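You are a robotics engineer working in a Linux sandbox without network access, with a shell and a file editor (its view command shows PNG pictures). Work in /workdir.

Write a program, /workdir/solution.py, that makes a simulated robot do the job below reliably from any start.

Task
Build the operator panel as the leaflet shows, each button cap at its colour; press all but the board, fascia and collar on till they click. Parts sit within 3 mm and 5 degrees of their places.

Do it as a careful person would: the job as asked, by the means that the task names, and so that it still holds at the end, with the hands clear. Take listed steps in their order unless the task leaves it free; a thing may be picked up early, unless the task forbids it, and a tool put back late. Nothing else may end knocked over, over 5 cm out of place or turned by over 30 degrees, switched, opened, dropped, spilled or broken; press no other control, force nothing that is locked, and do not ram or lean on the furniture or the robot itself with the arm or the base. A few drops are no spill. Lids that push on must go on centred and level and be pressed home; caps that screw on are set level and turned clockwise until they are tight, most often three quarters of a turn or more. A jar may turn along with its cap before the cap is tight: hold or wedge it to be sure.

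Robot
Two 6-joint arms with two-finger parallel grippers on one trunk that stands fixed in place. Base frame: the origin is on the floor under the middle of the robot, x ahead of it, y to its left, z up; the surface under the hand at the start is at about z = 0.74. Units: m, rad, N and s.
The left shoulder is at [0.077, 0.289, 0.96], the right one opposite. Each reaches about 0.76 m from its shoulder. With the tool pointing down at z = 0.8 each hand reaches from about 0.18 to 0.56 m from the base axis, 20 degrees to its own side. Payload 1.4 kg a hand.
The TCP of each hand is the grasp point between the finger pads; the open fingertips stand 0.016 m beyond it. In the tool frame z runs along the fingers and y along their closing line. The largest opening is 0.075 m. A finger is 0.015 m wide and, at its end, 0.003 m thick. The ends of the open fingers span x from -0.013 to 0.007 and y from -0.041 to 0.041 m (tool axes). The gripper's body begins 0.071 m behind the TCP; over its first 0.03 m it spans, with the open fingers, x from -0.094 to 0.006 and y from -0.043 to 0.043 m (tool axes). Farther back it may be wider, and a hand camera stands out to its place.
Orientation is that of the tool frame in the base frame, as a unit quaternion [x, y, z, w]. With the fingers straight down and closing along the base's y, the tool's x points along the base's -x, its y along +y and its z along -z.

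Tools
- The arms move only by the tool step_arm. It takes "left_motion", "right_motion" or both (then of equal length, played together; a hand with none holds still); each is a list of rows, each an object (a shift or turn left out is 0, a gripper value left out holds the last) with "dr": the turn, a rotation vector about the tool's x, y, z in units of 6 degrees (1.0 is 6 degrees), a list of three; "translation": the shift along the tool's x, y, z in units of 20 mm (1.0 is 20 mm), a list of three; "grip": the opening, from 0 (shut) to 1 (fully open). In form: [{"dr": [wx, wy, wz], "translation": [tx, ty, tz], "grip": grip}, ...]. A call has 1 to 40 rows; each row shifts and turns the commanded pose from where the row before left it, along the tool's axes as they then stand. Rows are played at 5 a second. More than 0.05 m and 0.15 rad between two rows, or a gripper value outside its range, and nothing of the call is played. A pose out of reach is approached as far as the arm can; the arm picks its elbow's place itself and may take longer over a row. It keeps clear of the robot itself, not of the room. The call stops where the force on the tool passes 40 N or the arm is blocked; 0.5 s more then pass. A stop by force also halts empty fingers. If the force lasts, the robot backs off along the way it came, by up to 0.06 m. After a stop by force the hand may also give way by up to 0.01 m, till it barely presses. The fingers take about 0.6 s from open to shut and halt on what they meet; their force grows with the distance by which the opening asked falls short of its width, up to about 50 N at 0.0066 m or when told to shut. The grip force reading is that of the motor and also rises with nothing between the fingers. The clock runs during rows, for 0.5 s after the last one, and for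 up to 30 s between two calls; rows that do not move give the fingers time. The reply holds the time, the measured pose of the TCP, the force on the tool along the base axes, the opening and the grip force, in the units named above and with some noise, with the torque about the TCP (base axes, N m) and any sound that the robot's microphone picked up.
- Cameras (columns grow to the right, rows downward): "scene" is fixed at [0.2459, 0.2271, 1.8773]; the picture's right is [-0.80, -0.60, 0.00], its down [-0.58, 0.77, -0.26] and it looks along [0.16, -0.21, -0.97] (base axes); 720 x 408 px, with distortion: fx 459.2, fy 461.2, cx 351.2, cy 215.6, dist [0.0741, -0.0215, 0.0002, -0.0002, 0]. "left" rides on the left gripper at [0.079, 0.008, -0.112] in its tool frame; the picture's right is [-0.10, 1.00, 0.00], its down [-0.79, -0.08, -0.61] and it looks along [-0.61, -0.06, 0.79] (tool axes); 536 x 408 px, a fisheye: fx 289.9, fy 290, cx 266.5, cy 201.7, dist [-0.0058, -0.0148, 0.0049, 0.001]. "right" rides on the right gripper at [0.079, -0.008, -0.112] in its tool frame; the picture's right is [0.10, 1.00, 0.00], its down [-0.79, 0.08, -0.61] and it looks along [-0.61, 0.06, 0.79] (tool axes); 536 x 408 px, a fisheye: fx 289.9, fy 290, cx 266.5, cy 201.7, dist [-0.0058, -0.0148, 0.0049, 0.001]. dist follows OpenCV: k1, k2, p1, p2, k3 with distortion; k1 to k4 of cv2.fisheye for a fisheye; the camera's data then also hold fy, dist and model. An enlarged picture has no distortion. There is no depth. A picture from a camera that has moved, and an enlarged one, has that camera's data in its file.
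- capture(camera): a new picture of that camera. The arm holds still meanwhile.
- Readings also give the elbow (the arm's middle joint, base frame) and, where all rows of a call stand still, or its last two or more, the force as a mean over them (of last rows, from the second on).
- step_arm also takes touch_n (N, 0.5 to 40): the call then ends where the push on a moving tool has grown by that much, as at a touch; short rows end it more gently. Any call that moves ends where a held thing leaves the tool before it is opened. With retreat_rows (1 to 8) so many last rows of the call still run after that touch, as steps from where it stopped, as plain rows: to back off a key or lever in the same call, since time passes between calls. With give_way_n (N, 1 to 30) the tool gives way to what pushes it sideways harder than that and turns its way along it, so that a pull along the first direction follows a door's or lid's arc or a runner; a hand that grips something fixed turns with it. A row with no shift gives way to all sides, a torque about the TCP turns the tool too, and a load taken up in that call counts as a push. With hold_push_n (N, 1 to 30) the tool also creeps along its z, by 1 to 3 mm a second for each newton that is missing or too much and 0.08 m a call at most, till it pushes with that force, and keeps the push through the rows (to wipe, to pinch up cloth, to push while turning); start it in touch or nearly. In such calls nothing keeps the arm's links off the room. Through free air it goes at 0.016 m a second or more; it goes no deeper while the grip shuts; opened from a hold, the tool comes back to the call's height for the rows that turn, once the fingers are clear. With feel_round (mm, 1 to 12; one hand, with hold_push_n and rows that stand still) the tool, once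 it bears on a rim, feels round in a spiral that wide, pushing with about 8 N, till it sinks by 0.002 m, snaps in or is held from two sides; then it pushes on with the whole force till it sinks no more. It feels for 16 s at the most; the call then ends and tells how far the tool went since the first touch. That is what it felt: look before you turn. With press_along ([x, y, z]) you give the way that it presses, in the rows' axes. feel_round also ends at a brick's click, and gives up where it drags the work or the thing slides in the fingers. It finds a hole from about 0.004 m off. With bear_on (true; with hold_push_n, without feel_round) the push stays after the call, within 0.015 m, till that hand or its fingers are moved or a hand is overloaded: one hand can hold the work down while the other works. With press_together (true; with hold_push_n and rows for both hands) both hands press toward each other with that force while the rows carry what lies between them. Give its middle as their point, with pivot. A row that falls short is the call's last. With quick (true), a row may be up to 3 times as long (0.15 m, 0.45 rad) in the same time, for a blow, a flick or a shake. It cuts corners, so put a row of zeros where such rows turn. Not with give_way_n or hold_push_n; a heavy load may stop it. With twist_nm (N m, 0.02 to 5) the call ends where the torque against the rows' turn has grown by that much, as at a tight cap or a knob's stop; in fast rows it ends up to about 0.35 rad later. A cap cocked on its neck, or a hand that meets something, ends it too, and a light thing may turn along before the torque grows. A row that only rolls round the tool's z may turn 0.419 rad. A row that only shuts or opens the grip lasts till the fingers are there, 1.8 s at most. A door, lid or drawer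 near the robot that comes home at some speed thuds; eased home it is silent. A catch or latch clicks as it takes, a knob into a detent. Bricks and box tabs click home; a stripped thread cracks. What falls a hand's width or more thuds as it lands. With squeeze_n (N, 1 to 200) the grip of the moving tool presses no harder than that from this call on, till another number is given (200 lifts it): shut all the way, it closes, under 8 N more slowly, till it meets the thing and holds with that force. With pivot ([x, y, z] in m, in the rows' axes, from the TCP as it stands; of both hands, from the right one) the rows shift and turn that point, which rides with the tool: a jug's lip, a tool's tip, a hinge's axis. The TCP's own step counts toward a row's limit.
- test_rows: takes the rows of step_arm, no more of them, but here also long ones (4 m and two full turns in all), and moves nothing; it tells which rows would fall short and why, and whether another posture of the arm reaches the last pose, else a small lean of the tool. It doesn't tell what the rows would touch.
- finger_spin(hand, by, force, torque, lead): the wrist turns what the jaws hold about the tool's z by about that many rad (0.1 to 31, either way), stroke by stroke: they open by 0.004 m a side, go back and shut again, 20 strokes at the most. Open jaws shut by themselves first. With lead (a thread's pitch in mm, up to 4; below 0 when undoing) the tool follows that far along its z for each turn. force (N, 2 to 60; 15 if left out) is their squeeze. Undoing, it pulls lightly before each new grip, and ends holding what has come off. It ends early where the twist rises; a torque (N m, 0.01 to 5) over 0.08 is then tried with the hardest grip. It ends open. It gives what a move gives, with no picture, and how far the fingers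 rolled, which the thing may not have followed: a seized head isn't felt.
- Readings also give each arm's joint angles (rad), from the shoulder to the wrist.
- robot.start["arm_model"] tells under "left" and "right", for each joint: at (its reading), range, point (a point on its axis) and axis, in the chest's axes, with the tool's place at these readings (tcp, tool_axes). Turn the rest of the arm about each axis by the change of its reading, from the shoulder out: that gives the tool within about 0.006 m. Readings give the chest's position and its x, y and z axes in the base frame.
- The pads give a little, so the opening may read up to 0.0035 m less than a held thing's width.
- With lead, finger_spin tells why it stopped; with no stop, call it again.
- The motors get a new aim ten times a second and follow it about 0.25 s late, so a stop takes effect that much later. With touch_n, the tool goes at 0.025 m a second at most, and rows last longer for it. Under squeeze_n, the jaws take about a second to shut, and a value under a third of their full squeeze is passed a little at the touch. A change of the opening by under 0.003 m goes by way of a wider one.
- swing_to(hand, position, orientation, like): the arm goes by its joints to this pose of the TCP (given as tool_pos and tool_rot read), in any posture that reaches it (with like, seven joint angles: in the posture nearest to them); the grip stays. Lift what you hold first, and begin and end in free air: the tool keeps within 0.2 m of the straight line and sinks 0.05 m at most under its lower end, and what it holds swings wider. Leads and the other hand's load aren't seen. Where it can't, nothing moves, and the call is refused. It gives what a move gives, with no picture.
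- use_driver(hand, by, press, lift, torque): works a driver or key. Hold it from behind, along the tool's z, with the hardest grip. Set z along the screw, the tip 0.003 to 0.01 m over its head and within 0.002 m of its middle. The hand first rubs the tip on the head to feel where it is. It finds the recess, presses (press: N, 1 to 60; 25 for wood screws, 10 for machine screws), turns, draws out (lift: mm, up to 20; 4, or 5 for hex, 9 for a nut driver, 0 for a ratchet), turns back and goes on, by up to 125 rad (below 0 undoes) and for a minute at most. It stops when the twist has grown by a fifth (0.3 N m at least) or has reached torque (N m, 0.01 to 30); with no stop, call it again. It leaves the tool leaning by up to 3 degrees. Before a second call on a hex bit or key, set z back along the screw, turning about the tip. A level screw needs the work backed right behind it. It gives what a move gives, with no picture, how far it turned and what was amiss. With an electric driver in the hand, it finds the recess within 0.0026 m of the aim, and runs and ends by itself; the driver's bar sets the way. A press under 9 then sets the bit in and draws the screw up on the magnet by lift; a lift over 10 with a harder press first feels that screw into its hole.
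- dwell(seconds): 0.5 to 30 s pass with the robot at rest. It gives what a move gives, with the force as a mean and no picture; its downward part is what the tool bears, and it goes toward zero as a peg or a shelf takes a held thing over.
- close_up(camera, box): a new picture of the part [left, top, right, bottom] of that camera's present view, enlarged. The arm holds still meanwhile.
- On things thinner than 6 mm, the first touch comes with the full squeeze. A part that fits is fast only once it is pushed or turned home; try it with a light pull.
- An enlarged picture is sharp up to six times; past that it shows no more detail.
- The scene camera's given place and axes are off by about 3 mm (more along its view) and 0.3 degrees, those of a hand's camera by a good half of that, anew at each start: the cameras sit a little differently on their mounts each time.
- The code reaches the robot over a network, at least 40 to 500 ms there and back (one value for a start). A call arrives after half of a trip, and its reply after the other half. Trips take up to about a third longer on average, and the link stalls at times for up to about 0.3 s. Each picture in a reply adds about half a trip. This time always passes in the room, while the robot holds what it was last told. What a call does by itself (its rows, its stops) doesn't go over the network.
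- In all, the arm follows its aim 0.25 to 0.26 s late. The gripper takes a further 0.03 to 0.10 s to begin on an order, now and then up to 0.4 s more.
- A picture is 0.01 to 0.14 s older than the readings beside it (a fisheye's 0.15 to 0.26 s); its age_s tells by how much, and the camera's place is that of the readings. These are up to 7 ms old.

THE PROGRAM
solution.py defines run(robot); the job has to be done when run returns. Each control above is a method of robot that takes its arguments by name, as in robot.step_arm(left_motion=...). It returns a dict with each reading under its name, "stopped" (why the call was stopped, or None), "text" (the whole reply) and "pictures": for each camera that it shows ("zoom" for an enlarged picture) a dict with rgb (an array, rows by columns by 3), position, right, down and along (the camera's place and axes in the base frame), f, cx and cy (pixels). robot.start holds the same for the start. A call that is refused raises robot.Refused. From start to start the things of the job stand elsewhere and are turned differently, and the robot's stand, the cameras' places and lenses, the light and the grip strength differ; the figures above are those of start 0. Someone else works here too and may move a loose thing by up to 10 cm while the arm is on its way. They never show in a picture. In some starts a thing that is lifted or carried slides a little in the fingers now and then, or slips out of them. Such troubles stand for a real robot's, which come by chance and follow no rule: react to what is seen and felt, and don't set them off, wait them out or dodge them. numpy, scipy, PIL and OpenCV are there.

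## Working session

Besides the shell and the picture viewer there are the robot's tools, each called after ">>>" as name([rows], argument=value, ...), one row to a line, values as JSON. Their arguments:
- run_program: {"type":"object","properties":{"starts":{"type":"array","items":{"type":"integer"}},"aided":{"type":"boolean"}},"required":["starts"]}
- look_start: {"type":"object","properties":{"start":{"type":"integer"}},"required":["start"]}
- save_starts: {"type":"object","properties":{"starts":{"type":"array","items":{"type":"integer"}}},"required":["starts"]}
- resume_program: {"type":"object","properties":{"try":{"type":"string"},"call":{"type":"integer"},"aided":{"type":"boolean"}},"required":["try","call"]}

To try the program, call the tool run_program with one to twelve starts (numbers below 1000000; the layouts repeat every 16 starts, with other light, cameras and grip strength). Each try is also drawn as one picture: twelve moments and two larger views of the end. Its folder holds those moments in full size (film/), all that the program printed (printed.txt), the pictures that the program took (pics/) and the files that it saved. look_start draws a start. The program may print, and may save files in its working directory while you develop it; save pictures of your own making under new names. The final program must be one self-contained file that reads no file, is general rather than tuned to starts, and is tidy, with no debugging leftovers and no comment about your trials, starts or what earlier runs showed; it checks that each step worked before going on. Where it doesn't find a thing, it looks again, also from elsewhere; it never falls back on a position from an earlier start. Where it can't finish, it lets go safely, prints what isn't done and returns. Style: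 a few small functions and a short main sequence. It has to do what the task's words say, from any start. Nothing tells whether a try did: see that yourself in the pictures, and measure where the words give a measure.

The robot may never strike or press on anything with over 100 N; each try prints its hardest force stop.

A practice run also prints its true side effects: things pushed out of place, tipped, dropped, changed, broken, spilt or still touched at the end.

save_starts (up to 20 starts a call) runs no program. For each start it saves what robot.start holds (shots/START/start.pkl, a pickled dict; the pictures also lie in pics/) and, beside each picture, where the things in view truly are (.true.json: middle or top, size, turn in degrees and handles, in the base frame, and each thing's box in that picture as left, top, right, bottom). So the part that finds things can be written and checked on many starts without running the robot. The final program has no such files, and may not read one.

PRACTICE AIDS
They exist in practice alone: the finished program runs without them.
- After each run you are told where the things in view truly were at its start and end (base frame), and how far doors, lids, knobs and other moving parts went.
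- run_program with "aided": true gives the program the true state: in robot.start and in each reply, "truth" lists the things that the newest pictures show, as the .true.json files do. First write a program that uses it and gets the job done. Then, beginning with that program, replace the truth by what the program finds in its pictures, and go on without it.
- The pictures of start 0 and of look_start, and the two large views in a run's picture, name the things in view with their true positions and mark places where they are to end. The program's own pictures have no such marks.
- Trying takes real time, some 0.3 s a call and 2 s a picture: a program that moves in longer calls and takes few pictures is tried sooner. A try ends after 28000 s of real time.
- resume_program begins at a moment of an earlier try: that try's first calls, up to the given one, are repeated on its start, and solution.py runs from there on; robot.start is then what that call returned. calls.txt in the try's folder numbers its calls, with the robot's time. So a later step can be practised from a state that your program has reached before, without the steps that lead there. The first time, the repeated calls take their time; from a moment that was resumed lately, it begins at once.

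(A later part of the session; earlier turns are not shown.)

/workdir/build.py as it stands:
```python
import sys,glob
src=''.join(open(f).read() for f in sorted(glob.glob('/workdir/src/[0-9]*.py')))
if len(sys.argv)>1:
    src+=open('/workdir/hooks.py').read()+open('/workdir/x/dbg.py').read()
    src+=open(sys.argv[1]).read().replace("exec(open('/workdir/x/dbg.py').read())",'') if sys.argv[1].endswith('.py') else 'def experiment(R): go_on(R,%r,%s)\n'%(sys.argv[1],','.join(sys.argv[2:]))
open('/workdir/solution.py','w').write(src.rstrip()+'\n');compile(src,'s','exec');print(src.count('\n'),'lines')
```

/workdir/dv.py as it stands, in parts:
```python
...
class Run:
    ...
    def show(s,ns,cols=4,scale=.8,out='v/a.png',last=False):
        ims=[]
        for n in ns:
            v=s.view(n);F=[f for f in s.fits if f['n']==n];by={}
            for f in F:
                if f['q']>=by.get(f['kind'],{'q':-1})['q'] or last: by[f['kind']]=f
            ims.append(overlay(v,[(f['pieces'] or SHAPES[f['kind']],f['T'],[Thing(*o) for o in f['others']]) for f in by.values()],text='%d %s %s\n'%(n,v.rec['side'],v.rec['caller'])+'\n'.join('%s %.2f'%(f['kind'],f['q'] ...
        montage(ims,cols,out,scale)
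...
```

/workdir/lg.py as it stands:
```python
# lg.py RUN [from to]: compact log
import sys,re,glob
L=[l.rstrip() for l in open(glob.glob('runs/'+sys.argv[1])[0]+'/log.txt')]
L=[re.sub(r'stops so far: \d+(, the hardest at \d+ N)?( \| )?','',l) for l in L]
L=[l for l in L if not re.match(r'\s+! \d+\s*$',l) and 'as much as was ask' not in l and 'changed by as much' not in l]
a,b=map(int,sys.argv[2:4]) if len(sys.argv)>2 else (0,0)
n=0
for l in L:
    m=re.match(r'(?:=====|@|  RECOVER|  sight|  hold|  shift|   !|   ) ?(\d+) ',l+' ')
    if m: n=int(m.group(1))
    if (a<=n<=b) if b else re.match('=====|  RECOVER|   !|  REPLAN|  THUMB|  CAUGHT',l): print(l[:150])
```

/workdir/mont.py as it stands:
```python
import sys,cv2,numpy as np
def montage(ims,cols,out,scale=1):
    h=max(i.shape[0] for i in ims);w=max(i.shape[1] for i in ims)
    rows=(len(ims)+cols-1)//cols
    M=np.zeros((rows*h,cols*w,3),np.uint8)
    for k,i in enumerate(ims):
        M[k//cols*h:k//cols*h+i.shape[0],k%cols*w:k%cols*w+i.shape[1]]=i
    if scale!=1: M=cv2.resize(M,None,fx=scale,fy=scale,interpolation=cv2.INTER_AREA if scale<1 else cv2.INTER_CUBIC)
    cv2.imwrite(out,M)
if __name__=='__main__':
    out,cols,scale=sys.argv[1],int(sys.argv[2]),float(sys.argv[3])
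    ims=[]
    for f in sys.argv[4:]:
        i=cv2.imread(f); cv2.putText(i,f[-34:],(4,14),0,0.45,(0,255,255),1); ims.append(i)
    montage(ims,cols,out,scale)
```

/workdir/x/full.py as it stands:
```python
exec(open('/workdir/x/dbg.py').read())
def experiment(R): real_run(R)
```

>>> resume_program(try="026_start36", call=481)

```text
start 36: the program ran to its end; ended at 970 s after 114 calls; force stops 0; side effects: none; picture: runs/027_start36/film.png
truly, at the start (base frame, m): green circuit board middle [0.47, 0.375, 0.767], turned -90.0 degrees; black fascia middle [0.488, -0.203, 0.747], turned -94.0 degrees; yellow collar middle [0.258, -0.283, 0.744], turned 17.0 degrees; orange relay middle [0.255, 0.406, 0.749], turned 163.0 degrees; orange relay middle [0.574, 0.392, 0.749], turned 119.0 degrees; blue screen middle [0.32, 0.468, 0.747], turned 49.0 degrees; grey push rivet middle [0.22, 0.341, 0.753], turned 147.0 degrees; grey push rivet middle [0.283, 0.205, 0.753], turned -176.0 degrees; grey push rivet middle [0.37, 0.271, 0.753], turned -28.0 degrees; grey push rivet middle [0.291, 0.117, 0.753], turned 32.0 degrees; white glass window middle [0.286, 0.3, 0.747], turned -68.0 degrees; green button cap middle [0.365, -0.095, 0.748], turned -112.0 degrees; blue button cap middle [0.282, -0.382, 0.748], turned 15.0 degrees; white button cap middle [0.284, -0.017, 0.748], turned -47.0 degrees; orange button cap middle [0.37, -0.139, 0.748], turned -69.0 degrees; yellow button cap middle [0.333, -0.186, 0.748], turned 163.0 degrees
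truly, at the end (base frame, m): green circuit board middle [0.416, 0.099, 0.779], turned -90.0 degrees; black fascia middle [0.415, 0.1, 0.781], turned -90.0 degrees; yellow collar middle [0.258, -0.283, 0.744], turned 17.0 degrees; orange relay middle [0.396, 0.147, 0.768], turned 90.0 degrees; orange relay middle [0.397, 0.055, 0.768], turned 89.0 degrees; blue screen middle [0.438, 0.111, 0.77], turned -90.0 degrees; grey push rivet middle [0.352, 0.208, 0.786], turned 115.0 degrees; grey push rivet middle [0.478, 0.208, 0.786], turned -178.0 degrees; grey push rivet middle [0.478, -0.008, 0.786], turned 134.0 degrees; grey push rivet middle [0.352, -0.008, 0.786], turned 14.0 degrees; white glass window middle [0.286, 0.3, 0.747], turned -68.0 degrees; green button cap middle [0.365, -0.095, 0.748], turned -112.0 degrees; blue button cap middle [0.282, -0.382, 0.748], turned 15.0 degrees; white button cap middle [0.284, -0.017, 0.748], turned -47.0 degrees; orange button cap middle [0.37, -0.139, 0.748], turned -69.0 degrees; yellow button cap middle [0.333, -0.186, 0.748], turned 163.0 degrees
no rivet can be brought to its place; looking again
calls 595 real 207 wait 193
```

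```bash
cd /workdir; python lg.py '027*' 481 900 | cut -c1-110 | head -70
```

```text
  RECOVER 481 no rivet can be brought to its place
===== 488 rivet l p45 w14 [437. 318.] -> [236. 448.] aside tipped 2 -> p-35 tilt 100
  sight 491 q0.92 st0.47 -0.1 0.3 -0.6 -0.0
    496 lower x5  : -2.0 -1.7 -1.3 Fz 0.8
  sight 498 q0.95 st0.34 -0.6 0.6 -0.1 -0.0
    502 lower x4  : -1.0 -0.2 0.4 Fz -0.5
  picked w12.2 0.9 -0.5 0.1
  hold 507 q0.73 0.1 0.2 0.0 0.0 -0.0 -0.0
    510 lower x2  : -0.6 -1.1 2.8 -0.1 0.3 -0.0 Fz 0.0
    512 lower x2  : -1.7 -0.0 1.6 -0.3 0.8 0.2 Fz 6.1
===== 514 rivet l p-15 w14 [236. 448.] -> [404. 368.] aside tipped 1 -> p-15 tilt 90
  sight 517 q0.82 st0.96 -0.1 1.1 1.2 0.0
    521 lower x4  : -0.7 -0.7 0.1 Fz 0.4
  sight 523 q0.93 st0.95 -0.3 0.2 -0.6 0.0
    526 lower x3  : -0.8 -0.2 -0.1 Fz 2.2
  picked w12.3 0.7 0.2 0.3
  hold 531 q0.87 -0.7 -0.1 -0.2 -0.1 -0.0 0.3
    534 lower x2  : 1.5 -0.2 2.8 0.0 -0.3 -0.1 Fz 0.2
    538 lower x4  : 0.5 0.0 -0.7 0.1 -0.0 -0.0 Fz 5.0
===== 540 rivet l p50 w14 [404. 368.] -> [246. 101.] aside tipped 1 -> p-40 tilt 0
  sight 543 q0.91 st0.46 -0.8 0.5 0.1 0.0
  sight 546 q0.98 st0.32 -0.0 1.0 -0.8 -0.0
    550 lower x4  : -0.4 -0.2 -1.0 Fz 1.0
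  sight 552 q0.96 st0.21 -0.2 -1.7 0.9 -0.0
    554 lower x2  : 2.0 1.0 0.6 Fz 0.2
  picked w12.3 -1.7 0.9 -0.4
  hold 559 q0.88 -0.8 0.0 0.2 -0.2 0.6 -0.2
  shift 559 q1.00 joint 1.00 1.5 1.3 0.9 refine 0.0 0.0 0.1
    562 lower x2  : -0.9 0.9 16.4 0.3 0.5 -0.2 Fz 0.5
    567 lower x5  : 0.2 0.4 1.3 0.2 -0.1 0.0 Fz 6.6
===== 569 rivet r p15 w14 [248. 102.] -> [457.   7.] FINAL
  sight 573 q0.98 st0.82 -0.0 -1.7 -0.3 -0.0
    577 lower x4  : 0.4 1.5 0.3 Fz -0.1
  sight 579 q0.95 st0.77 -0.5 1.0 -0.1 -0.0
    581 lower x2  : -1.4 -1.0 -1.8 Fz -0.2
  picked w12.3 1.4 1.2 0.1
  hold 586 q0.95 -1.0 0.1 -0.4 0.2 1.0 -0.1
  shift 586 q0.87 joint 0.62 0.1 0.8 -0.7 refine 0.0 0.0 -0.1
    590 lower x3  : -0.3 -0.6 15.6 -0.1 -0.1 -0.1 Fz 0.9
    592 lower x2  : 0.5 0.5 10.3 -0.0 0.0 0.0 Fz -0.6
    593 press x1 6.0 : 0.3 0.4 -0.3 -0.1 0.3 0.0 Fz 0.0 SNAP
@595
```

```bash
cd /workdir; cat plans.sh; nproc; time bash plans.sh 2>&1 | cut -c1-330
```

```text
export OMP_NUM_THREADS=1; (python t5.py 0 1 2 3 4 5 6 7 > v/p0.txt 2>&1 &  python t5.py 8 9 10 11 12 13 14 15 > v/p1.txt 2>&1; wait); cat v/p0.txt v/p1.txt
2
0 21 11s early relay l(440,204,-0) p40 w18 | board:l! p10 w34 | screen:r! p40 w32 | fascia:r! p50 w70 | window:l! p25 w48
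1 20 11s board:l! p10 w34 | screen:l! p5 w32 | fascia:l! p45 w70 | window:l! p5 w48
2 26 18s early relay l(488,204,-0) p50 w18 | early rivet l(422,95,-28) p50 w14 | board:l! p25 w34 | screen:l! p50 w32 | fascia:[knob] [rivet] r(584,-228,-20) p35 w70 l(656,372,-20) p45 w35 l! p20 w70 | window:l! p50 w48
3 21 12s board:l! p5 w34 | screen:l! p5 w32 | fascia:r(560,-180,-0) p10 w35 l! p40 w35 | window:l! p0 w48
4 20 10s board:l! p10 w34 | screen:l! p5 w32 | fascia:r! p35 w35 | window:l! p0 w48
5 23 12s board:l! p15 w47 | screen:l! p30 w32 | fascia:[cap] [rivet] r(488,-180,-20) p25 w35 l! p45 w35 | window:l! p30 w48
6 24 15s early rivet l(434,47,-31) p55 w14 | board:l(632,300,-120) p15 w15 l! p15 w34 | screen:l(656,156,-20) p25 w32 l! p50 w32 | fascia:r(656,-300,-60) p40 w70 r! p50 w70 | window:l! p50 w48
7 26 18s early knob l(440,-156,-45) p40 w22 | early screen l(488,276,-60) p35 w72 | board:l! p40 w15 | screen:l! p25 w32 | fascia:r(656,-252,-20) p35 w70 [rivet] [window] r(392,300,80) p45 w35 l! p45 w35 | window:l! p25 w48
8 20 11s board:l! p10 w34 | screen:l! p10 w32 | fascia:r! p35 w35 | window:l! p5 w48
9 26 19s board:l! p20 w34 | screen:l! p15 w72 | fascia:[rivet] [rivet] [window] [rivet] r(632,-348,-40) p25 w70 r(392,324,80) p50 w35 l! p40 w35 | window:l! p20 w48
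10 21 12s board:l! p25 w34 | screen:l! p5 w32 | fascia:r(560,-180,-40) p25 w70 l! p45 w35 | window:l! p5 w48
11 20 11s board:l! p10 w34 | screen:r! p30 w32 | fascia:r! p40 w70 | window:l! p35 w48
12 20 10s board:l! p10 w34 | screen:l! p10 w32 | fascia:l! p50 w70 | window:l! p5 w48
13 25 14s board:l! p40 w34 | screen:l! p30 w72 | fascia:[cap] [knob] r(632,-132,-0) p45 w35 l(632,420,-20) p50 w35 l! p25 w70 | window:l! p25 w48 t15 | cap:r(488,12,30) p20 w18
14 20 10s board:l! p10 w34 | screen:l! p5 w32 | fascia:l! p50 w70 | window:l! p0 w48
15 22 12s board:l! p15 w34 | screen:l! p10 w32 | fascia:[cap] r(560,-180,-20) p15 w35 l! p40 w35 | window:l! p10 w48
real	1m47.005s
user	3m23.509s
sys	0m1.759s
```

```bash
cd /workdir; python build.py x/full.py; cat > ov.sh <<'E'
# ov.sh RUNPREFIX : one compact line per start
for d in runs/$1*; do echo "--- $d"; python lg.py ${d#runs/} | sed 's/=====//; s/\[[^]]*\] -> \[[^]]*\]//; s/ FINAL//; s/CAUGHT [0-9]*/C/; s/  */ /g; s/^ //' | cut -c1-110 | paste -sd'|' | sed 's/|C/ C/g'; done
E
```

```text
1945 lines
```

>>> run_program(starts=[38,39,40,50])

```text
start 38: the program ran to its end; ended at 405 s after 242 calls; force stops 0; side effects: none; picture: runs/028_start38/film.png
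truly, at the start (base frame, m): green circuit board middle [0.659, 0.342, 0.767], turned -178.0 degrees; black fascia middle [0.643, -0.315, 0.747], turned -100.0 degrees; yellow collar middle [0.359, -0.383, 0.744], turned 103.0 degrees; orange relay middle [0.378, 0.229, 0.749], turned 98.0 degrees; orange relay middle [0.46, 0.022, 0.749], turned -121.0 degrees; blue screen middle [0.473, 0.379, 0.747], turned 47.0 degrees; grey push rivet middle [0.519, 0.145, 0.753], turned 42.0 degrees; grey push rivet middle [0.574, 0.201, 0.753], turned -3.0 degrees; grey push rivet middle [0.44, 0.222, 0.753], turned 69.0 degrees; grey push rivet middle [0.714, 0.023, 0.753], turned 127.0 degrees; white glass window middle [0.443, 0.167, 0.747], turned 175.0 degrees; green button cap middle [0.442, -0.209, 0.748], turned -177.0 degrees; blue button cap middle [0.518, -0.359, 0.748], turned 163.0 degrees; white button cap middle [0.518, -0.18, 0.748], turned 132.0 degrees; orange button cap middle [0.517, -0.269, 0.748], turned 30.0 degrees; yellow button cap middle [0.461, -0.414, 0.748], turned -8.0 degrees
truly, at the end (base frame, m): green circuit board middle [0.61, 0.324, 0.767], turned -120.0 degrees; black fascia middle [0.643, -0.315, 0.747], turned -100.0 degrees; yellow collar middle [0.359, -0.383, 0.744], turned 103.0 degrees; orange relay middle [0.378, 0.229, 0.749], turned 98.0 degrees; orange relay middle [0.46, 0.022, 0.749], turned -121.0 degrees; blue screen middle [0.473, 0.379, 0.747], turned 47.0 degrees; grey push rivet middle [0.519, 0.145, 0.753], turned 42.0 degrees; grey push rivet middle [0.574, 0.201, 0.753], turned -3.0 degrees; grey push rivet middle [0.44, 0.222, 0.753], turned 69.0 degrees; grey push rivet middle [0.416, 0.066, 0.756],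 turned 106.0 degrees; white glass window middle [0.443, 0.167, 0.747], turned 175.0 degrees; green button cap middle [0.442, -0.209, 0.748], turned -177.0 degrees; blue button cap middle [0.518, -0.359, 0.748], turned 163.0 degrees; white button cap middle [0.518, -0.18, 0.748], turned 132.0 degrees; orange button cap middle [0.517, -0.269, 0.748], turned 30.0 degrees; yellow button cap middle [0.461, -0.414, 0.748], turned -8.0 degrees
the board is not where it was; looking again
the board is not where it was; looking again
the board is not where it was; looking again
the board is not where it was; looking again
the board is not where it was; looking again
Stopped: the board is not where it was
Not fitted: board, screen, relay, relay, fascia, rivet, rivet, rivet, rivet, window, cap, cap, cap, cap, cap, cap, knob, knob, collar, mushroom
calls 242 real 501 wait 458

start 39: the program ran to its end; ended at 1586 s after 993 calls; force stops 0; side effects: none; picture: runs/028_start39/film.png
truly, at the start (base frame, m): green circuit board middle [0.592, 0.387, 0.767], turned 98.0 degrees; black fascia middle [0.651, -0.253, 0.747], turned -70.0 degrees; yellow collar middle [0.378, -0.435, 0.744], turned -61.0 degrees; orange relay middle [0.388, 0.2, 0.749], turned -155.0 degrees; orange relay middle [0.413, 0.106, 0.749], turned -148.0 degrees; blue screen middle [0.66, 0.134, 0.747], turned -99.0 degrees; grey push rivet middle [0.408, 0.398, 0.753], turned -38.0 degrees; grey push rivet middle [0.378, -0.203, 0.753], turned -159.0 degrees; grey push rivet middle [0.472, 0.214, 0.753], turned -121.0 degrees; grey push rivet middle [0.4, -0.263, 0.753], turned 159.0 degrees; white glass window middle [0.393, 0.257, 0.747], turned 175.0 degrees; green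 button cap middle [0.417, -0.365, 0.748], turned 60.0 degrees; blue button cap middle [0.349, -0.306, 0.748], turned -175.0 degrees; white button cap middle [0.384, -0.082, 0.748], turned -29.0 degrees; orange button cap middle [0.365, -0.162, 0.748], turned -1.0 degrees; yellow button cap middle [0.413, -0.227, 0.748], turned -86.0 degrees
truly, at the end (base frame, m): green circuit board middle [0.514, 0.05, 0.779], turned -90.0 degrees; black fascia middle [0.514, 0.05, 0.781], turned -90.0 degrees; yellow collar middle [0.532, -0.025, 0.792], turned -9.0 degrees; orange relay middle [0.495, 0.098, 0.767], turned -90.0 degrees; orange relay middle [0.495, 0.006, 0.768], turned -91.0 degrees; blue screen middle [0.536, 0.062, 0.77], turned 90.0 degrees; grey push rivet middle [0.577, 0.158, 0.786], turned -69.0 degrees; grey push rivet middle [0.452, -0.058, 0.786], turned -148.0 degrees; grey push rivet middle [0.451, 0.158, 0.786], turned -132.0 degrees; grey push rivet middle [0.578, -0.058, 0.786], turned -179.0 degrees; white glass window middle [0.536, 0.062, 0.79], turned 90.0 degrees; green button cap middle [0.467, -0.02, 0.797], turned 127.0 degrees; blue button cap middle [0.467, 0.092, 0.797], turned -110.0 degrees; white button cap middle [0.467, 0.064, 0.797], turned -16.0 degrees; orange button cap middle [0.467, 0.036, 0.797], turned 43.0 degrees; yellow button cap middle [0.467, 0.008, 0.797], turned -30.0 degrees
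the housing is not where it was; looking again
the screen is not where it was; looking again
The panel is built.
calls 993 real 2306 wait 2230

start 40: the program ran to its end; ended at 878 s after 534 calls; force stops 0; side effects: none; picture: runs/028_start40/film.png
truly, at the start (base frame, m): green circuit board middle [0.513, 0.364, 0.767], turned -105.0 degrees; black fascia middle [0.491, -0.269, 0.747], turned -111.0 degrees; yellow collar middle [0.312, -0.177, 0.744], turned 31.0 degrees; orange relay middle [0.35, 0.417, 0.749], turned -89.0 degrees; orange relay middle [0.378, 0.467, 0.749], turned 134.0 degrees; blue screen middle [0.245, 0.463, 0.747], turned 38.0 degrees; grey push rivet middle [0.247, 0.269, 0.753], turned 40.0 degrees; grey push rivet middle [0.237, -0.147, 0.753], turned 103.0 degrees; grey push rivet middle [0.311, 0.092, 0.753], turned 159.0 degrees; grey push rivet middle [0.425, -0.08, 0.753], turned -134.0 degrees; white glass window middle [0.344, 0.313, 0.747], turned 29.0 degrees; green button cap middle [0.339, -0.269, 0.748], turned -174.0 degrees; blue button cap middle [0.213, -0.364, 0.748], turned 6.0 degrees; white button cap middle [0.349, -0.069, 0.748], turned -163.0 degrees; orange button cap middle [0.234, -0.21, 0.748], turned -77.0 degrees; yellow button cap middle [0.275, -0.292, 0.748], turned -84.0 degrees
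truly, at the end (base frame, m): green circuit board middle [0.415, 0.099, 0.779], turned -90.0 degrees; black fascia middle [0.415, 0.1, 0.781], turned -90.0 degrees; yellow collar middle [0.312, -0.177, 0.744], turned 31.0 degrees; orange relay middle [0.396, 0.147, 0.768], turned -90.0 degrees; orange relay middle [0.396, 0.055, 0.768], turned 90.0 degrees; blue screen middle [0.437, 0.111, 0.77], turned -90.0 degrees; grey push rivet middle [0.247, 0.269, 0.753], turned 40.0 degrees; grey push rivet middle [0.201, -0.089, 0.747], turned 33.0 degrees; grey push rivet middle [0.478, -0.008, 0.786], turned 136.0 degrees; grey push rivet middle [0.478, 0.208, 0.786], turned -102.0 degrees; white glass window middle [0.344, 0.313, 0.747], turned 29.0 degrees; green button cap middle [0.339, -0.269, 0.748], turned -174.0 degrees; blue button cap middle [0.213, -0.364, 0.748], turned 6.0 degrees; white button cap middle [0.349, -0.069, 0.748], turned -163.0 degrees; orange button cap middle [0.234, -0.21, 0.748], turned -77.0 degrees; yellow button cap middle [0.275, -0.292, 0.748], turned -84.0 degrees
the rivet is not where it was; looking again
the rivet is not where it was; looking again
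the rivet is not where it was; looking again
the rivet is not where it was; looking again
the rivet is not where it was; looking again
the fingers did not get down to the rivet; looking again
the fingers did not get down to the rivet; looking again
the fingers did not get down to the rivet; looking again
the fingers did not get down to the rivet; looking again
Stopped: the fingers did not get down to the rivet
Not fitted: rivet, rivet, window, cap, cap, cap, cap, cap, cap, knob, knob, collar, mushroom
calls 534 real 1144 wait 1051

start 50: the program ran to its end; ended at 1676 s after 989 calls; force stops 0; side effects: none; picture: runs/028_start50/film.png
truly, at the start (base frame, m): green circuit board middle [0.675, 0.383, 0.767], turned -85.0 degrees; black fascia middle [0.633, -0.215, 0.747], turned -85.0 degrees; yellow collar middle [0.356, -0.143, 0.744], turned 174.0 degrees; orange relay middle [0.705, 0.183, 0.749], turned 35.0 degrees; orange relay middle [0.383, 0.199, 0.749], turned 119.0 degrees; blue screen middle [0.417, 0.421, 0.747], turned -179.0 degrees; grey push rivet middle [0.459, -0.08, 0.753], turned -63.0 degrees; grey push rivet middle [0.431, -0.181, 0.753], turned 128.0 degrees; grey push rivet middle [0.69, 0.022, 0.753], turned -2.0 degrees; grey push rivet middle [0.568, 0.23, 0.753], turned 88.0 degrees; white glass window middle [0.49, 0.307, 0.747], turned 35.0 degrees; green button cap middle [0.473, -0.306, 0.748], turned -100.0 degrees; blue button cap middle [0.571, -0.442, 0.748], turned 93.0 degrees; white button cap middle [0.416, -0.065, 0.748], turned 96.0 degrees; orange button cap middle [0.382, -0.213, 0.748], turned 32.0 degrees; yellow button cap middle [0.43, -0.28, 0.748], turned -92.0 degrees
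truly, at the end (base frame, m): green circuit board middle [0.565, 0.05, 0.779], turned -90.0 degrees; black fascia middle [0.565, 0.05, 0.781], turned -90.0 degrees; yellow collar middle [0.583, -0.024, 0.792], turned 177.0 degrees; orange relay middle [0.546, 0.006, 0.768], turned 90.0 degrees; orange relay middle [0.546, 0.098, 0.768], turned 90.0 degrees; blue screen middle [0.587, 0.062, 0.77], turned 90.0 degrees; grey push rivet middle [0.628, -0.058, 0.786], turned -59.0 degrees; grey push rivet middle [0.502, -0.058, 0.786], turned 138.0 degrees; grey push rivet middle [0.502, 0.158, 0.786], turned -1.0 degrees; grey push rivet middle [0.628, 0.158, 0.786], turned 79.0 degrees; white glass window middle [0.587, 0.062, 0.79], turned -90.0 degrees; green button cap middle [0.519, -0.02, 0.797], turned -66.0 degrees; blue button cap middle [0.518, 0.092, 0.797], turned 165.0 degrees; white button cap middle [0.518, 0.064, 0.797], turned 114.0 degrees; orange button cap middle [0.518, 0.036, 0.797], turned 73.0 degrees; yellow button cap middle [0.518, 0.008, 0.797], turned -38.0 degrees
the fingers did not get down to the fascia; looking again
the fingers did not get down to the fascia; looking again
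The panel is built.
calls 989 real 2631 wait 2559
```

```bash
cd /workdir; bash ov.sh 028
```

```text
--- runs/028_start38
136 rivet l p55 w14 aside C|174 board l p15 w15 aside|203 board l p15 w34 |RECOVER 206 the board is not where it was|210 board l p15 w34 |RECOVER 213 the board is not where it was|217 board l p15 w34 |RECOVER 220 the board is not where it was|224 board l p15 w34 |RECOVER 227 the board is not where it was|231 board l p15 w34 
--- runs/028_start39
139 screen l p35 w72 aside|165 knob l p40 w22 aside|191 board l p35 w15 |RECOVER 211 the housing is not where it was|231 board l p5 w47  C|280 screen l p20 w32 |RECOVER 283 the screen is not where it was|291 screen l p20 w32 |316 relay l p5 w22 |346 relay r p25 w18 |377 yellow cap r p10 w18 aside|404 knob r p10 w22 aside|433 mushroom r p25 w36 aside|458 rivet r p15 w14 aside|487 fascia r p35 w70 aside|514 fascia l p45 w70 |549 rivet r p10 w14 |575 rivet l p10 w14 |601 rivet l p20 w14 |627 rivet r p25 w14 |655 window l p25 w48 |704 yellow cap l p10 w18 |730 white cap l p10 w18 |756 green cap l p10 w18 |THUMB|796 green cap r p15 w18 |821 orange cap r p20 w18 |848 blue cap r p25 w18 |875 knob l p10 w22 |902 knob l p20 w22 |REPLAN|905 knob l p20 w22 |930 collar r p20 w44 |964 mushroom l p25 w36 
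--- runs/028_start40
145 board l p10 w34 |179 screen l p-10 w32  C C C C|253 relay l p10 w22 |280 relay l p15 w22 |308 fascia r p35 w35 |342 rivet l p10 w14 |RECOVER 346 the rivet is not where it was|352 rivet l p10 w14 |RECOVER 357 the rivet is not where it was|363 rivet l p10 w14 |RECOVER 367 the rivet is not where it was|373 rivet l p10 w14 |RECOVER 377 the rivet is not where it was|383 rivet l p10 w14 |REPLAN|387 rivet l p15 w14 |411 rivet r p15 w14 |438 rivet r p0 w14 |RECOVER 441 the rivet is not where it was|445 rivet r p30 w14 aside tipped 1 -> p30 tilt 90|! 446 right hand out of reach, approached as far as the arm can: row 17 (row 17: the arm would meet the robot'|! 457 right hand out of reach, approached as far as the arm can: row 2 (row 2: the arm would meet the robot's |! 458 right hand out of reach, approached as far as the arm can: row 1 (row 1: the arm would meet the robot's |! 461 right hand out of reach, approached as far as the arm can: row 1 (row 1: the arm would meet the robot's |! 462 right hand out of reach, approached as far as the arm can: row 1 (row 1: the arm would meet the robot's |RECOVER 463 the fingers did not get down to the rivet|467 rivet r p30 w14 aside tipped 1 -> p30 tilt 90|! 468 right hand out of reach, approached as far as the arm can: row 17 (row 17: the arm would meet the robot'|! 485 right hand out of reach, approached as far as the arm can: row 1 (row 1: the arm would meet the robot's |! 487 right hand out of reach, approached as far as the arm can: row 1 (row 1: the arm would meet the robot's |RECOVER 488 the fingers did not get down to the rivet|492 rivet r p30 w14 aside tipped 1 -> p30 tilt 90|! 493 right hand out of reach, approached as far as the arm can: row 17 (row 17: the arm would meet the robot'|! 509 right hand out of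 reach, approached as far as the arm can: row 1 (row 1: the arm would meet the robot's |! 510 right hand out of reach, approached as far as the arm can: row 1 (row 1: the arm would meet the robot's |RECOVER 511 the fingers did not get down to the rivet|515 rivet r p30 w14 aside tipped 1 -> p30 tilt 90|! 516 right hand out of reach, approached as far as the arm can: row 17 (row 17: the arm would meet the robot'|! 526 right hand out of reach, approached as far as the arm can: row 2 (row 2: the arm would meet the robot's |! 531 right hand out of reach, approached as far as the arm can: row 1 (row 1: the arm would meet the robot's |! 532 right hand out of reach, approached as far as the arm can: row 1 (row 1: the arm would meet the robot's 
--- runs/028_start50
134 relay l p50 w18 aside|REPLAN|138 rivet l p50 w14 aside|162 board l p25 w34 |198 screen l p45 w32 |224 relay l p15 w22 |252 relay l p50 w22 aside SKEW|280 relay l p25 w22 |REPLAN|283 relay l p25 w22 |310 knob r p10 w22 aside|338 fascia r p35 w70 aside|366 fascia l p45 w70 aside|397 fascia l p20 w70 |RECOVER 412 the fingers did not get down to the fascia|420 fascia l p20 w70 |RECOVER 433 the fingers did not get down to the fascia|441 fascia l p20 w70 |475 rivet l p10 w14 |500 rivet r p15 w14 |526 rivet l p25 w14 |553 rivet r p40 w14 |580 window l p50 w48 |616 white cap l p10 w18 |644 green cap r p20 w18 |671 green cap l p20 w18 |699 yellow cap r p25 w18 |725 orange cap r p30 w18 |753 blue cap r p35 w18  C C|808 knob l p20 w22 |834 knob r p50 w22  C C C C|918 collar r p30 w44 |949 mushroom r p35 w36  C
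```

```bash
cd /workdir; grep -m2 "out of reach" runs/028_start40/log.txt | cut -c1-250; python lg.py 028_start40 342 390 | cut -c1-110;  python lg.py 028_start40 438 463 | cut -c1-110; python lg.py 028_start38 195 216 | cut -c1-110; python - <<'E'
from dv import *
ims=[]
for name,ns in (('028_start40',(346,357)),('028_start38',(206,213)),('028_start39',(211,283))):
    r=Run(name);print([(n,[(f['kind'],round(float(f['q']),2)) for f in r.fits if f['n']==n]) for n in ns]);r.show(ns,2,.8,'v/b.png');ims.append(cv2.imread('v/b.png'))
im=np.hstack([np.vstack([i[:,:i.shape[1]//2],i[:,i.shape[1]//2:]]) for i in ims]);cv2.imwrite('v/a.png',im)
E
```

```text
   ! 446 right hand out of reach, approached as far as the arm can: row 17 (row 17: the arm would meet the robot's body; short by 0.021 m and 0.0 rad)
   ! 457 right hand out of reach, approached as far as the arm can: row 2 (row 2: the arm would meet the robot's body; short by 0.003 m and 0.0 rad)
  shift 342 q0.00 joint 0.80 -0.7 2.0 0.7 refine 0.0 0.0 0.0
  inspect 342 q0.79 0.1 0.0 -0.2 -0.3 -0.3 -0.0
@342
===== 342 rivet l p10 w14 [ 457. -122.] -> [514. 169.] FINAL
  RECOVER 346 the rivet is not where it was
===== 352 rivet l p10 w14 [ 454. -116.] -> [514. 169.] FINAL
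  RECOVER 357 the rivet is not where it was
===== 363 rivet l p10 w14 [ 453. -116.] -> [514. 169.] FINAL
  RECOVER 367 the rivet is not where it was
===== 373 rivet l p10 w14 [ 454. -116.] -> [514. 169.] FINAL
  RECOVER 377 the rivet is not where it was
===== 383 rivet l p10 w14 [ 454. -116.] -> [514. 169.] FINAL
  sight 387 q0.66 st0.84 -0.6 -11.7 0.5 0.0
  REPLAN
===== 387 rivet l p15 w14 [ 461. -125.] -> [514. 169.] FINAL
  sight 390 q0.82 st0.82 -1.7 2.7 0.6 0.0
@438
===== 438 rivet r p0 w14 [ 264. -179.] -> [382. -42.] FINAL
  RECOVER 441 the rivet is not where it was
===== 445 rivet r p30 w14 [ 221. -111.] -> [ 621. -108.] aside tipped 1 -> p30 tilt 90
   ! 446 right hand out of reach, approached as far as the arm can: row 17 (row 17: the arm would meet the rob
  sight 448 q0.91 st0.74 -0.0 1.4 -1.8 -0.0
   ! 457 right hand out of reach, approached as far as the arm can: row 2 (row 2: the arm would meet the robot
   ! 458 right hand out of reach, approached as far as the arm can: row 1 (row 1: the arm would meet the robot
    458 lower x10  : -1.5 -0.1 18.6 Fz 0.6
  sight 460 q0.94 st0.59 -0.6 -0.2 0.3 -0.0
   ! 461 right hand out of reach, approached as far as the arm can: row 1 (row 1: the arm would meet the robot
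   ! 462 right hand out of reach, approached as far as the arm can: row 1 (row 1: the arm would meet the robot
    462 lower x2  : -1.7 -0.1 32.8 Fz 0.2
  RECOVER 463 the fingers did not get down to the rivet
    197 lower x3  : 0.5 0.6 3.5 -0.1 -0.2 0.2 Fz -1.7
    201 lower x4  : 2.2 1.1 -0.2 0.4 -0.5 -0.1 Fz 3.0
===== 203 board l p15 w34 [632. 300.] -> [584. -23.] FINAL
  RECOVER 206 the board is not where it was
===== 210 board l p15 w34 [630. 301.] -> [584. -23.] FINAL
  RECOVER 213 the board is not where it was
[(346, [('rivet', 0.5)]), (357, [('rivet', 0.14)])]
[(206, [('board', 0.54)]), (213, [('board', 0.6)])]
[(211, [('board', 0.62), ('board', 0.76), (None, 0.0), ('housing', 0.0)]), (283, [('screen', 0.58)])]
```

View /workdir/v/a.png

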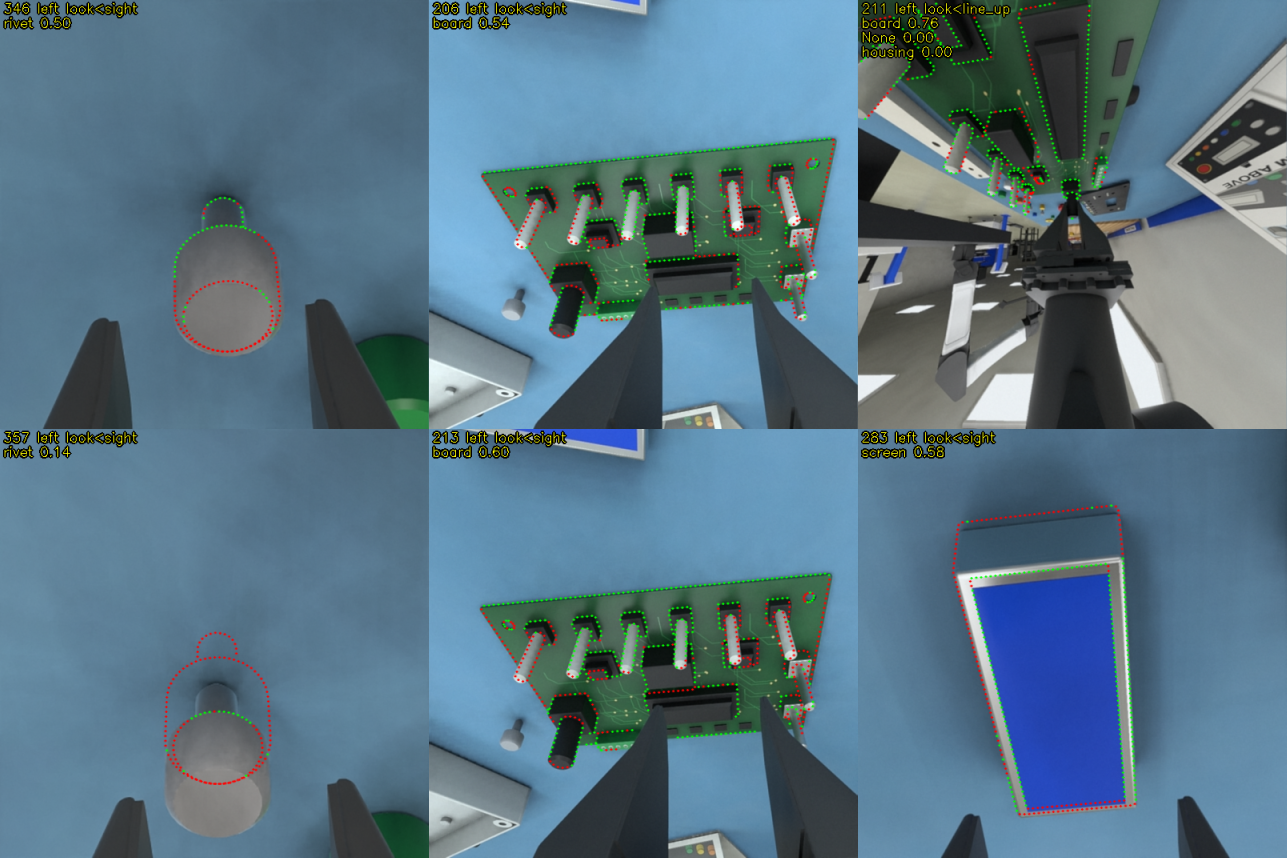

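```bash
cd /workdir && wc -l src/* && cat src/1_geom.py src/2_kin.py
```

```text
   93 src/1_geom.py
  109 src/2_kin.py
  143 src/3_shapes.py
  241 src/4_vision.py
  165 src/5_arm.py
  261 src/6_survey.py
  283 src/7_plan.py
  327 src/8_skills.py
  216 src/9_main.py
 1838 total
"""Builds the operator panel with two arms and their hand cameras.

Lengths are in millimetres, angles in radians, heights from the table top. A pose is a
4 x 4 matrix. A part's own frame has its origin under its middle, x to the operator's
right and y away from the operator.
"""
import re
from copy import copy
from functools import cached_property, partial
from itertools import islice, product

import cv2
import numpy as np
from numpy.linalg import inv, norm
from scipy.optimize import least_squares, linear_sum_assignment
from scipy.spatial import KDTree
from scipy.spatial.transform import Rotation

DEG, QUARTER = np.pi / 180, np.pi / 2
TABLE = np.array([0, 0, 740])


class Trouble(Exception):
    """A step went wrong."""


class Lost(Trouble):
    """A part is not where it was thought to be."""

    def __init__(self, message, thing):
        super().__init__(message)
        self.thing = thing


# ---------------------------------------------------------------- poses

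def shift(x=0, y=0, z=0):
    offset = np.stack(np.broadcast_arrays(x, y, z), -1)
    T = np.tile(np.eye(4), offset.shape[:-1] + (1, 1))
    T[..., :3, 3] = offset
    return T


def turn(axis, angle):
    i, j = {'x': (1, 2), 'y': (2, 0), 'z': (0, 1)}[axis]
    T = np.tile(np.eye(4), np.shape(angle) + (1, 1))
    T[..., i, i] = T[..., j, j] = np.cos(angle)
    T[..., j, i] = np.sin(angle)
    T[..., i, j] = -T[..., j, i]
    return T


def twist(v):
    """The pose of a shift and a rotation vector."""
    T = shift(*v[:3])
    T[:3, :3] = Rotation.from_rotvec(v[3:]).as_matrix()
    return T


def untwist(T):
    return np.concatenate([T[..., :3, 3], Rotation.from_matrix(T[..., :3, :3]).as_rotvec()], -1)


def apply(T, points):
    return np.asarray(points) @ np.swapaxes(T[..., :3, :3], -1, -2) + (
        T[..., None, :3, 3] if T.ndim > 2 else T[:3, 3])


def heading(T):
    """The turn of a pose about the vertical, taken from its y axis."""
    return np.arctan2(-T[..., 0, 1], T[..., 1, 1])


def tilt(T):
    return np.arccos(np.clip(T[..., 2, 2], -1, 1))


def wrap(angle):
    return (angle + np.pi) % (2 * np.pi) - np.pi


def level(T, z=0):
    """The upright pose at height z under a pose."""
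    return shift(T[0, 3], T[1, 3], z) @ turn('z', heading(T))


DOWN = turn('y', np.pi)


def aim(point, yaw, pitch):
    """A tool pose with a level closing line; pitch leans the fingers forward."""
    return shift(*point) @ turn('z', yaw) @ turn('y', -pitch) @ DOWN


# ---------------------------------------------------------------- arm kinematics

BASES = {'left': (60, 300, 220), 'right': (60, -300, 220)}
UPPER, FORE, KINK = 264, np.hypot(245, 60), np.arctan2(60, 245)
WRIST = shift(-44, 0, -166.3)
LOW = np.array([-2.2, -1.536, KINK + 0.15, -1.536, -1.536, -2.059])
HIGH = np.array([2.2, 2.059, 3.054, 1.536, 1.536, 2.059])
BENDING = np.array([0, -0.49, 1, -0.51, 0, 0])
HAND_CORNERS = np.array([(x, side * y, z) for side in (1, -1) for x, y, z in (
    (6, 40, 16), (16, 62, -60), (-110, 62, -60), (100, 26, -101), (110, 26, -120), (110, 0, -120), (100, 26, -139))])
STIFFNESS = np.array([80, 80, 80, 10, 10, 10]) * 1000


def forward(q):
    """The tool pose, from the arm's base, for joint angles."""
    a, b, c, d, e, f = np.moveaxis(q, -1, 0)
    return (turn('z', a) @ shift(20) @ turn('y', b) @ shift(z=UPPER) @ turn('y', c - np.pi / 2)
            @ shift(245, 0, 60) @ turn('y', d - np.pi / 2) @ shift(z=-74) @ turn('x', e)
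            @ turn('z', f) @ DOWN @ inv(WRIST))


def inverse(T):
    """Joint angles for a tool pose; out of reach, the elbow's angle is past its limit."""
    x, y, z = np.moveaxis((T @ WRIST)[..., :3, 3], -1, 0)
    a = np.arctan2(y, x)
    M = turn('z', -a) @ T @ DOWN
    lean = np.arctan2(M[..., 0, 2], M[..., 2, 2])
    r, z = np.hypot(x, y) - 20 + 74 * np.sin(lean), z + 74 * np.cos(lean)
    cosine = (r * r + z * z - UPPER ** 2 - FORE ** 2) / (2 * UPPER * FORE)
    bend = np.arccos(np.clip(cosine, -1, 1)) - np.maximum(cosine - 1, 0) * 10
    b = np.arctan2(r, z) - np.arctan2(FORE * np.sin(bend), UPPER + FORE * np.cos(bend))
    return np.stack([a, b, bend + KINK, lean + np.pi - b - bend - KINK,
                     -np.arcsin(np.clip(M[..., 1, 2], -1, 1)),
                     np.arctan2(M[..., 1, 0], M[..., 1, 1])], -1)


def weight_torques(q):
    """What the arm's weight puts on each joint, up to a factor."""
    _, b, c, d, e, _ = np.moveaxis(q, -1, 0)
    hand = np.sin(b + c + d) * np.cos(e)
    fore = 0.392 * np.sin(b + c) - 0.096 * np.cos(b + c) + 0.12 * hand
    return np.stack([0 * b, 0.58 * np.sin(b) + fore, fore, hand,
                     -np.cos(b + c + d) * np.sin(e), 0 * b], -1)


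class Calibration:
    """Links the readings of an arm to where its tool truly is.

    The terms are joint offsets, sag per joint, the pose of the base and that of the tool.
    """
    SPREAD = np.array([0.05] * 6 + [0.04] * 6 + [30, 30, 10, 0.015, 0.015, 0.07]
                      + [1, 1, 1.5, 0.006, 0.006, 0.006])

    def __init__(self, side):
        self.base = shift(*BASES[side])
        self.terms = np.zeros(len(self.SPREAD))
        self.sights = []

    def parts(self, terms):
        return terms[:6], terms[6:12], self.base @ twist(terms[12:18]), twist(terms[18:])

    def true_pose(self, reading, terms=None):
        offset, sag, base, tool = self.parts(self.terms if terms is None else terms)
        q = inverse(inv(self.base) @ reading)
        return base @ forward(q + offset + sag * weight_torques(q)) @ tool

    def clearance(self, points):
        """How far sets of points stay from the robot's beam and the foot of the arm."""
        offset, _, base, _ = self.parts(self.terms)
        x, y, z = np.moveaxis(apply(turn('z', -offset[0]) @ inv(base), points), -1, 0)
        foot = np.hypot(x, y) - np.interp(z, (-90, 0), (40, 62))
        return np.minimum(np.maximum(x - 96, z + 110), foot).min(-1)

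    def joints(self, T):
        """The joint readings at which the tool is truly at T, and the room to the arm's limits."""
        offset, sag, base, tool = self.parts(self.terms)
        q = true = inverse(inv(base) @ T @ inv(tool))
        for _ in range(3):
            q = true - offset - sag * weight_torques(q)
        room = np.minimum(q - LOW, HIGH - q)
        room[..., 2] = np.minimum(room[..., 2], true[..., 2] - LOW[2]) - 0.05
        return q, np.minimum(room.min(-1), 0.03 + self.clearance(apply(T, HAND_CORNERS)) / 80)

    def command(self, T, force=0, point=(0, 0, 0)):
        """The command that holds the tool at T while a point of its frame presses down.

        The joints are springs, so each is led by the torque that the force needs of it.
        """
        q = self.joints(T)[0]
        q = np.clip(q + np.maximum(LOW[2] - q[..., 2:3], 0) * BENDING, LOW, HIGH)
        ahead, behind = (apply(forward(q[..., None, :] + np.eye(6) * step), [point])[..., 0, 2]
                         for step in (1e-4, -1e-4))
        return self.base @ forward(q - np.asarray(force)[..., None] * (ahead - behind) / 2e-4 / STIFFNESS)

    def learn(self, reading, seen, landmark, covariance):
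        """Refits the terms after a landmark of known pose was seen from the tool."""
        floor = np.diag(np.square([0.3, 0.3, 0.3, 0.002, 0.002, 0.002]))
        whiten = np.linalg.cholesky(inv(covariance + floor)).T
        self.sights.append((reading, seen, inv(landmark), whiten))
        readings, seens, homes, whitens = map(np.array, zip(*self.sights))

        def misfit(scaled):
            error = untwist(homes @ self.true_pose(readings, scaled * self.SPREAD) @ seens)
            error = (whitens @ error[..., None])[..., 0]
            return np.r_[(error / (1 + (error ** 2).sum(1, keepdims=True) / 16) ** 0.3).ravel(), scaled]

        self.terms = least_squares(misfit, self.terms / self.SPREAD, max_nfev=30).x * self.SPREAD
```

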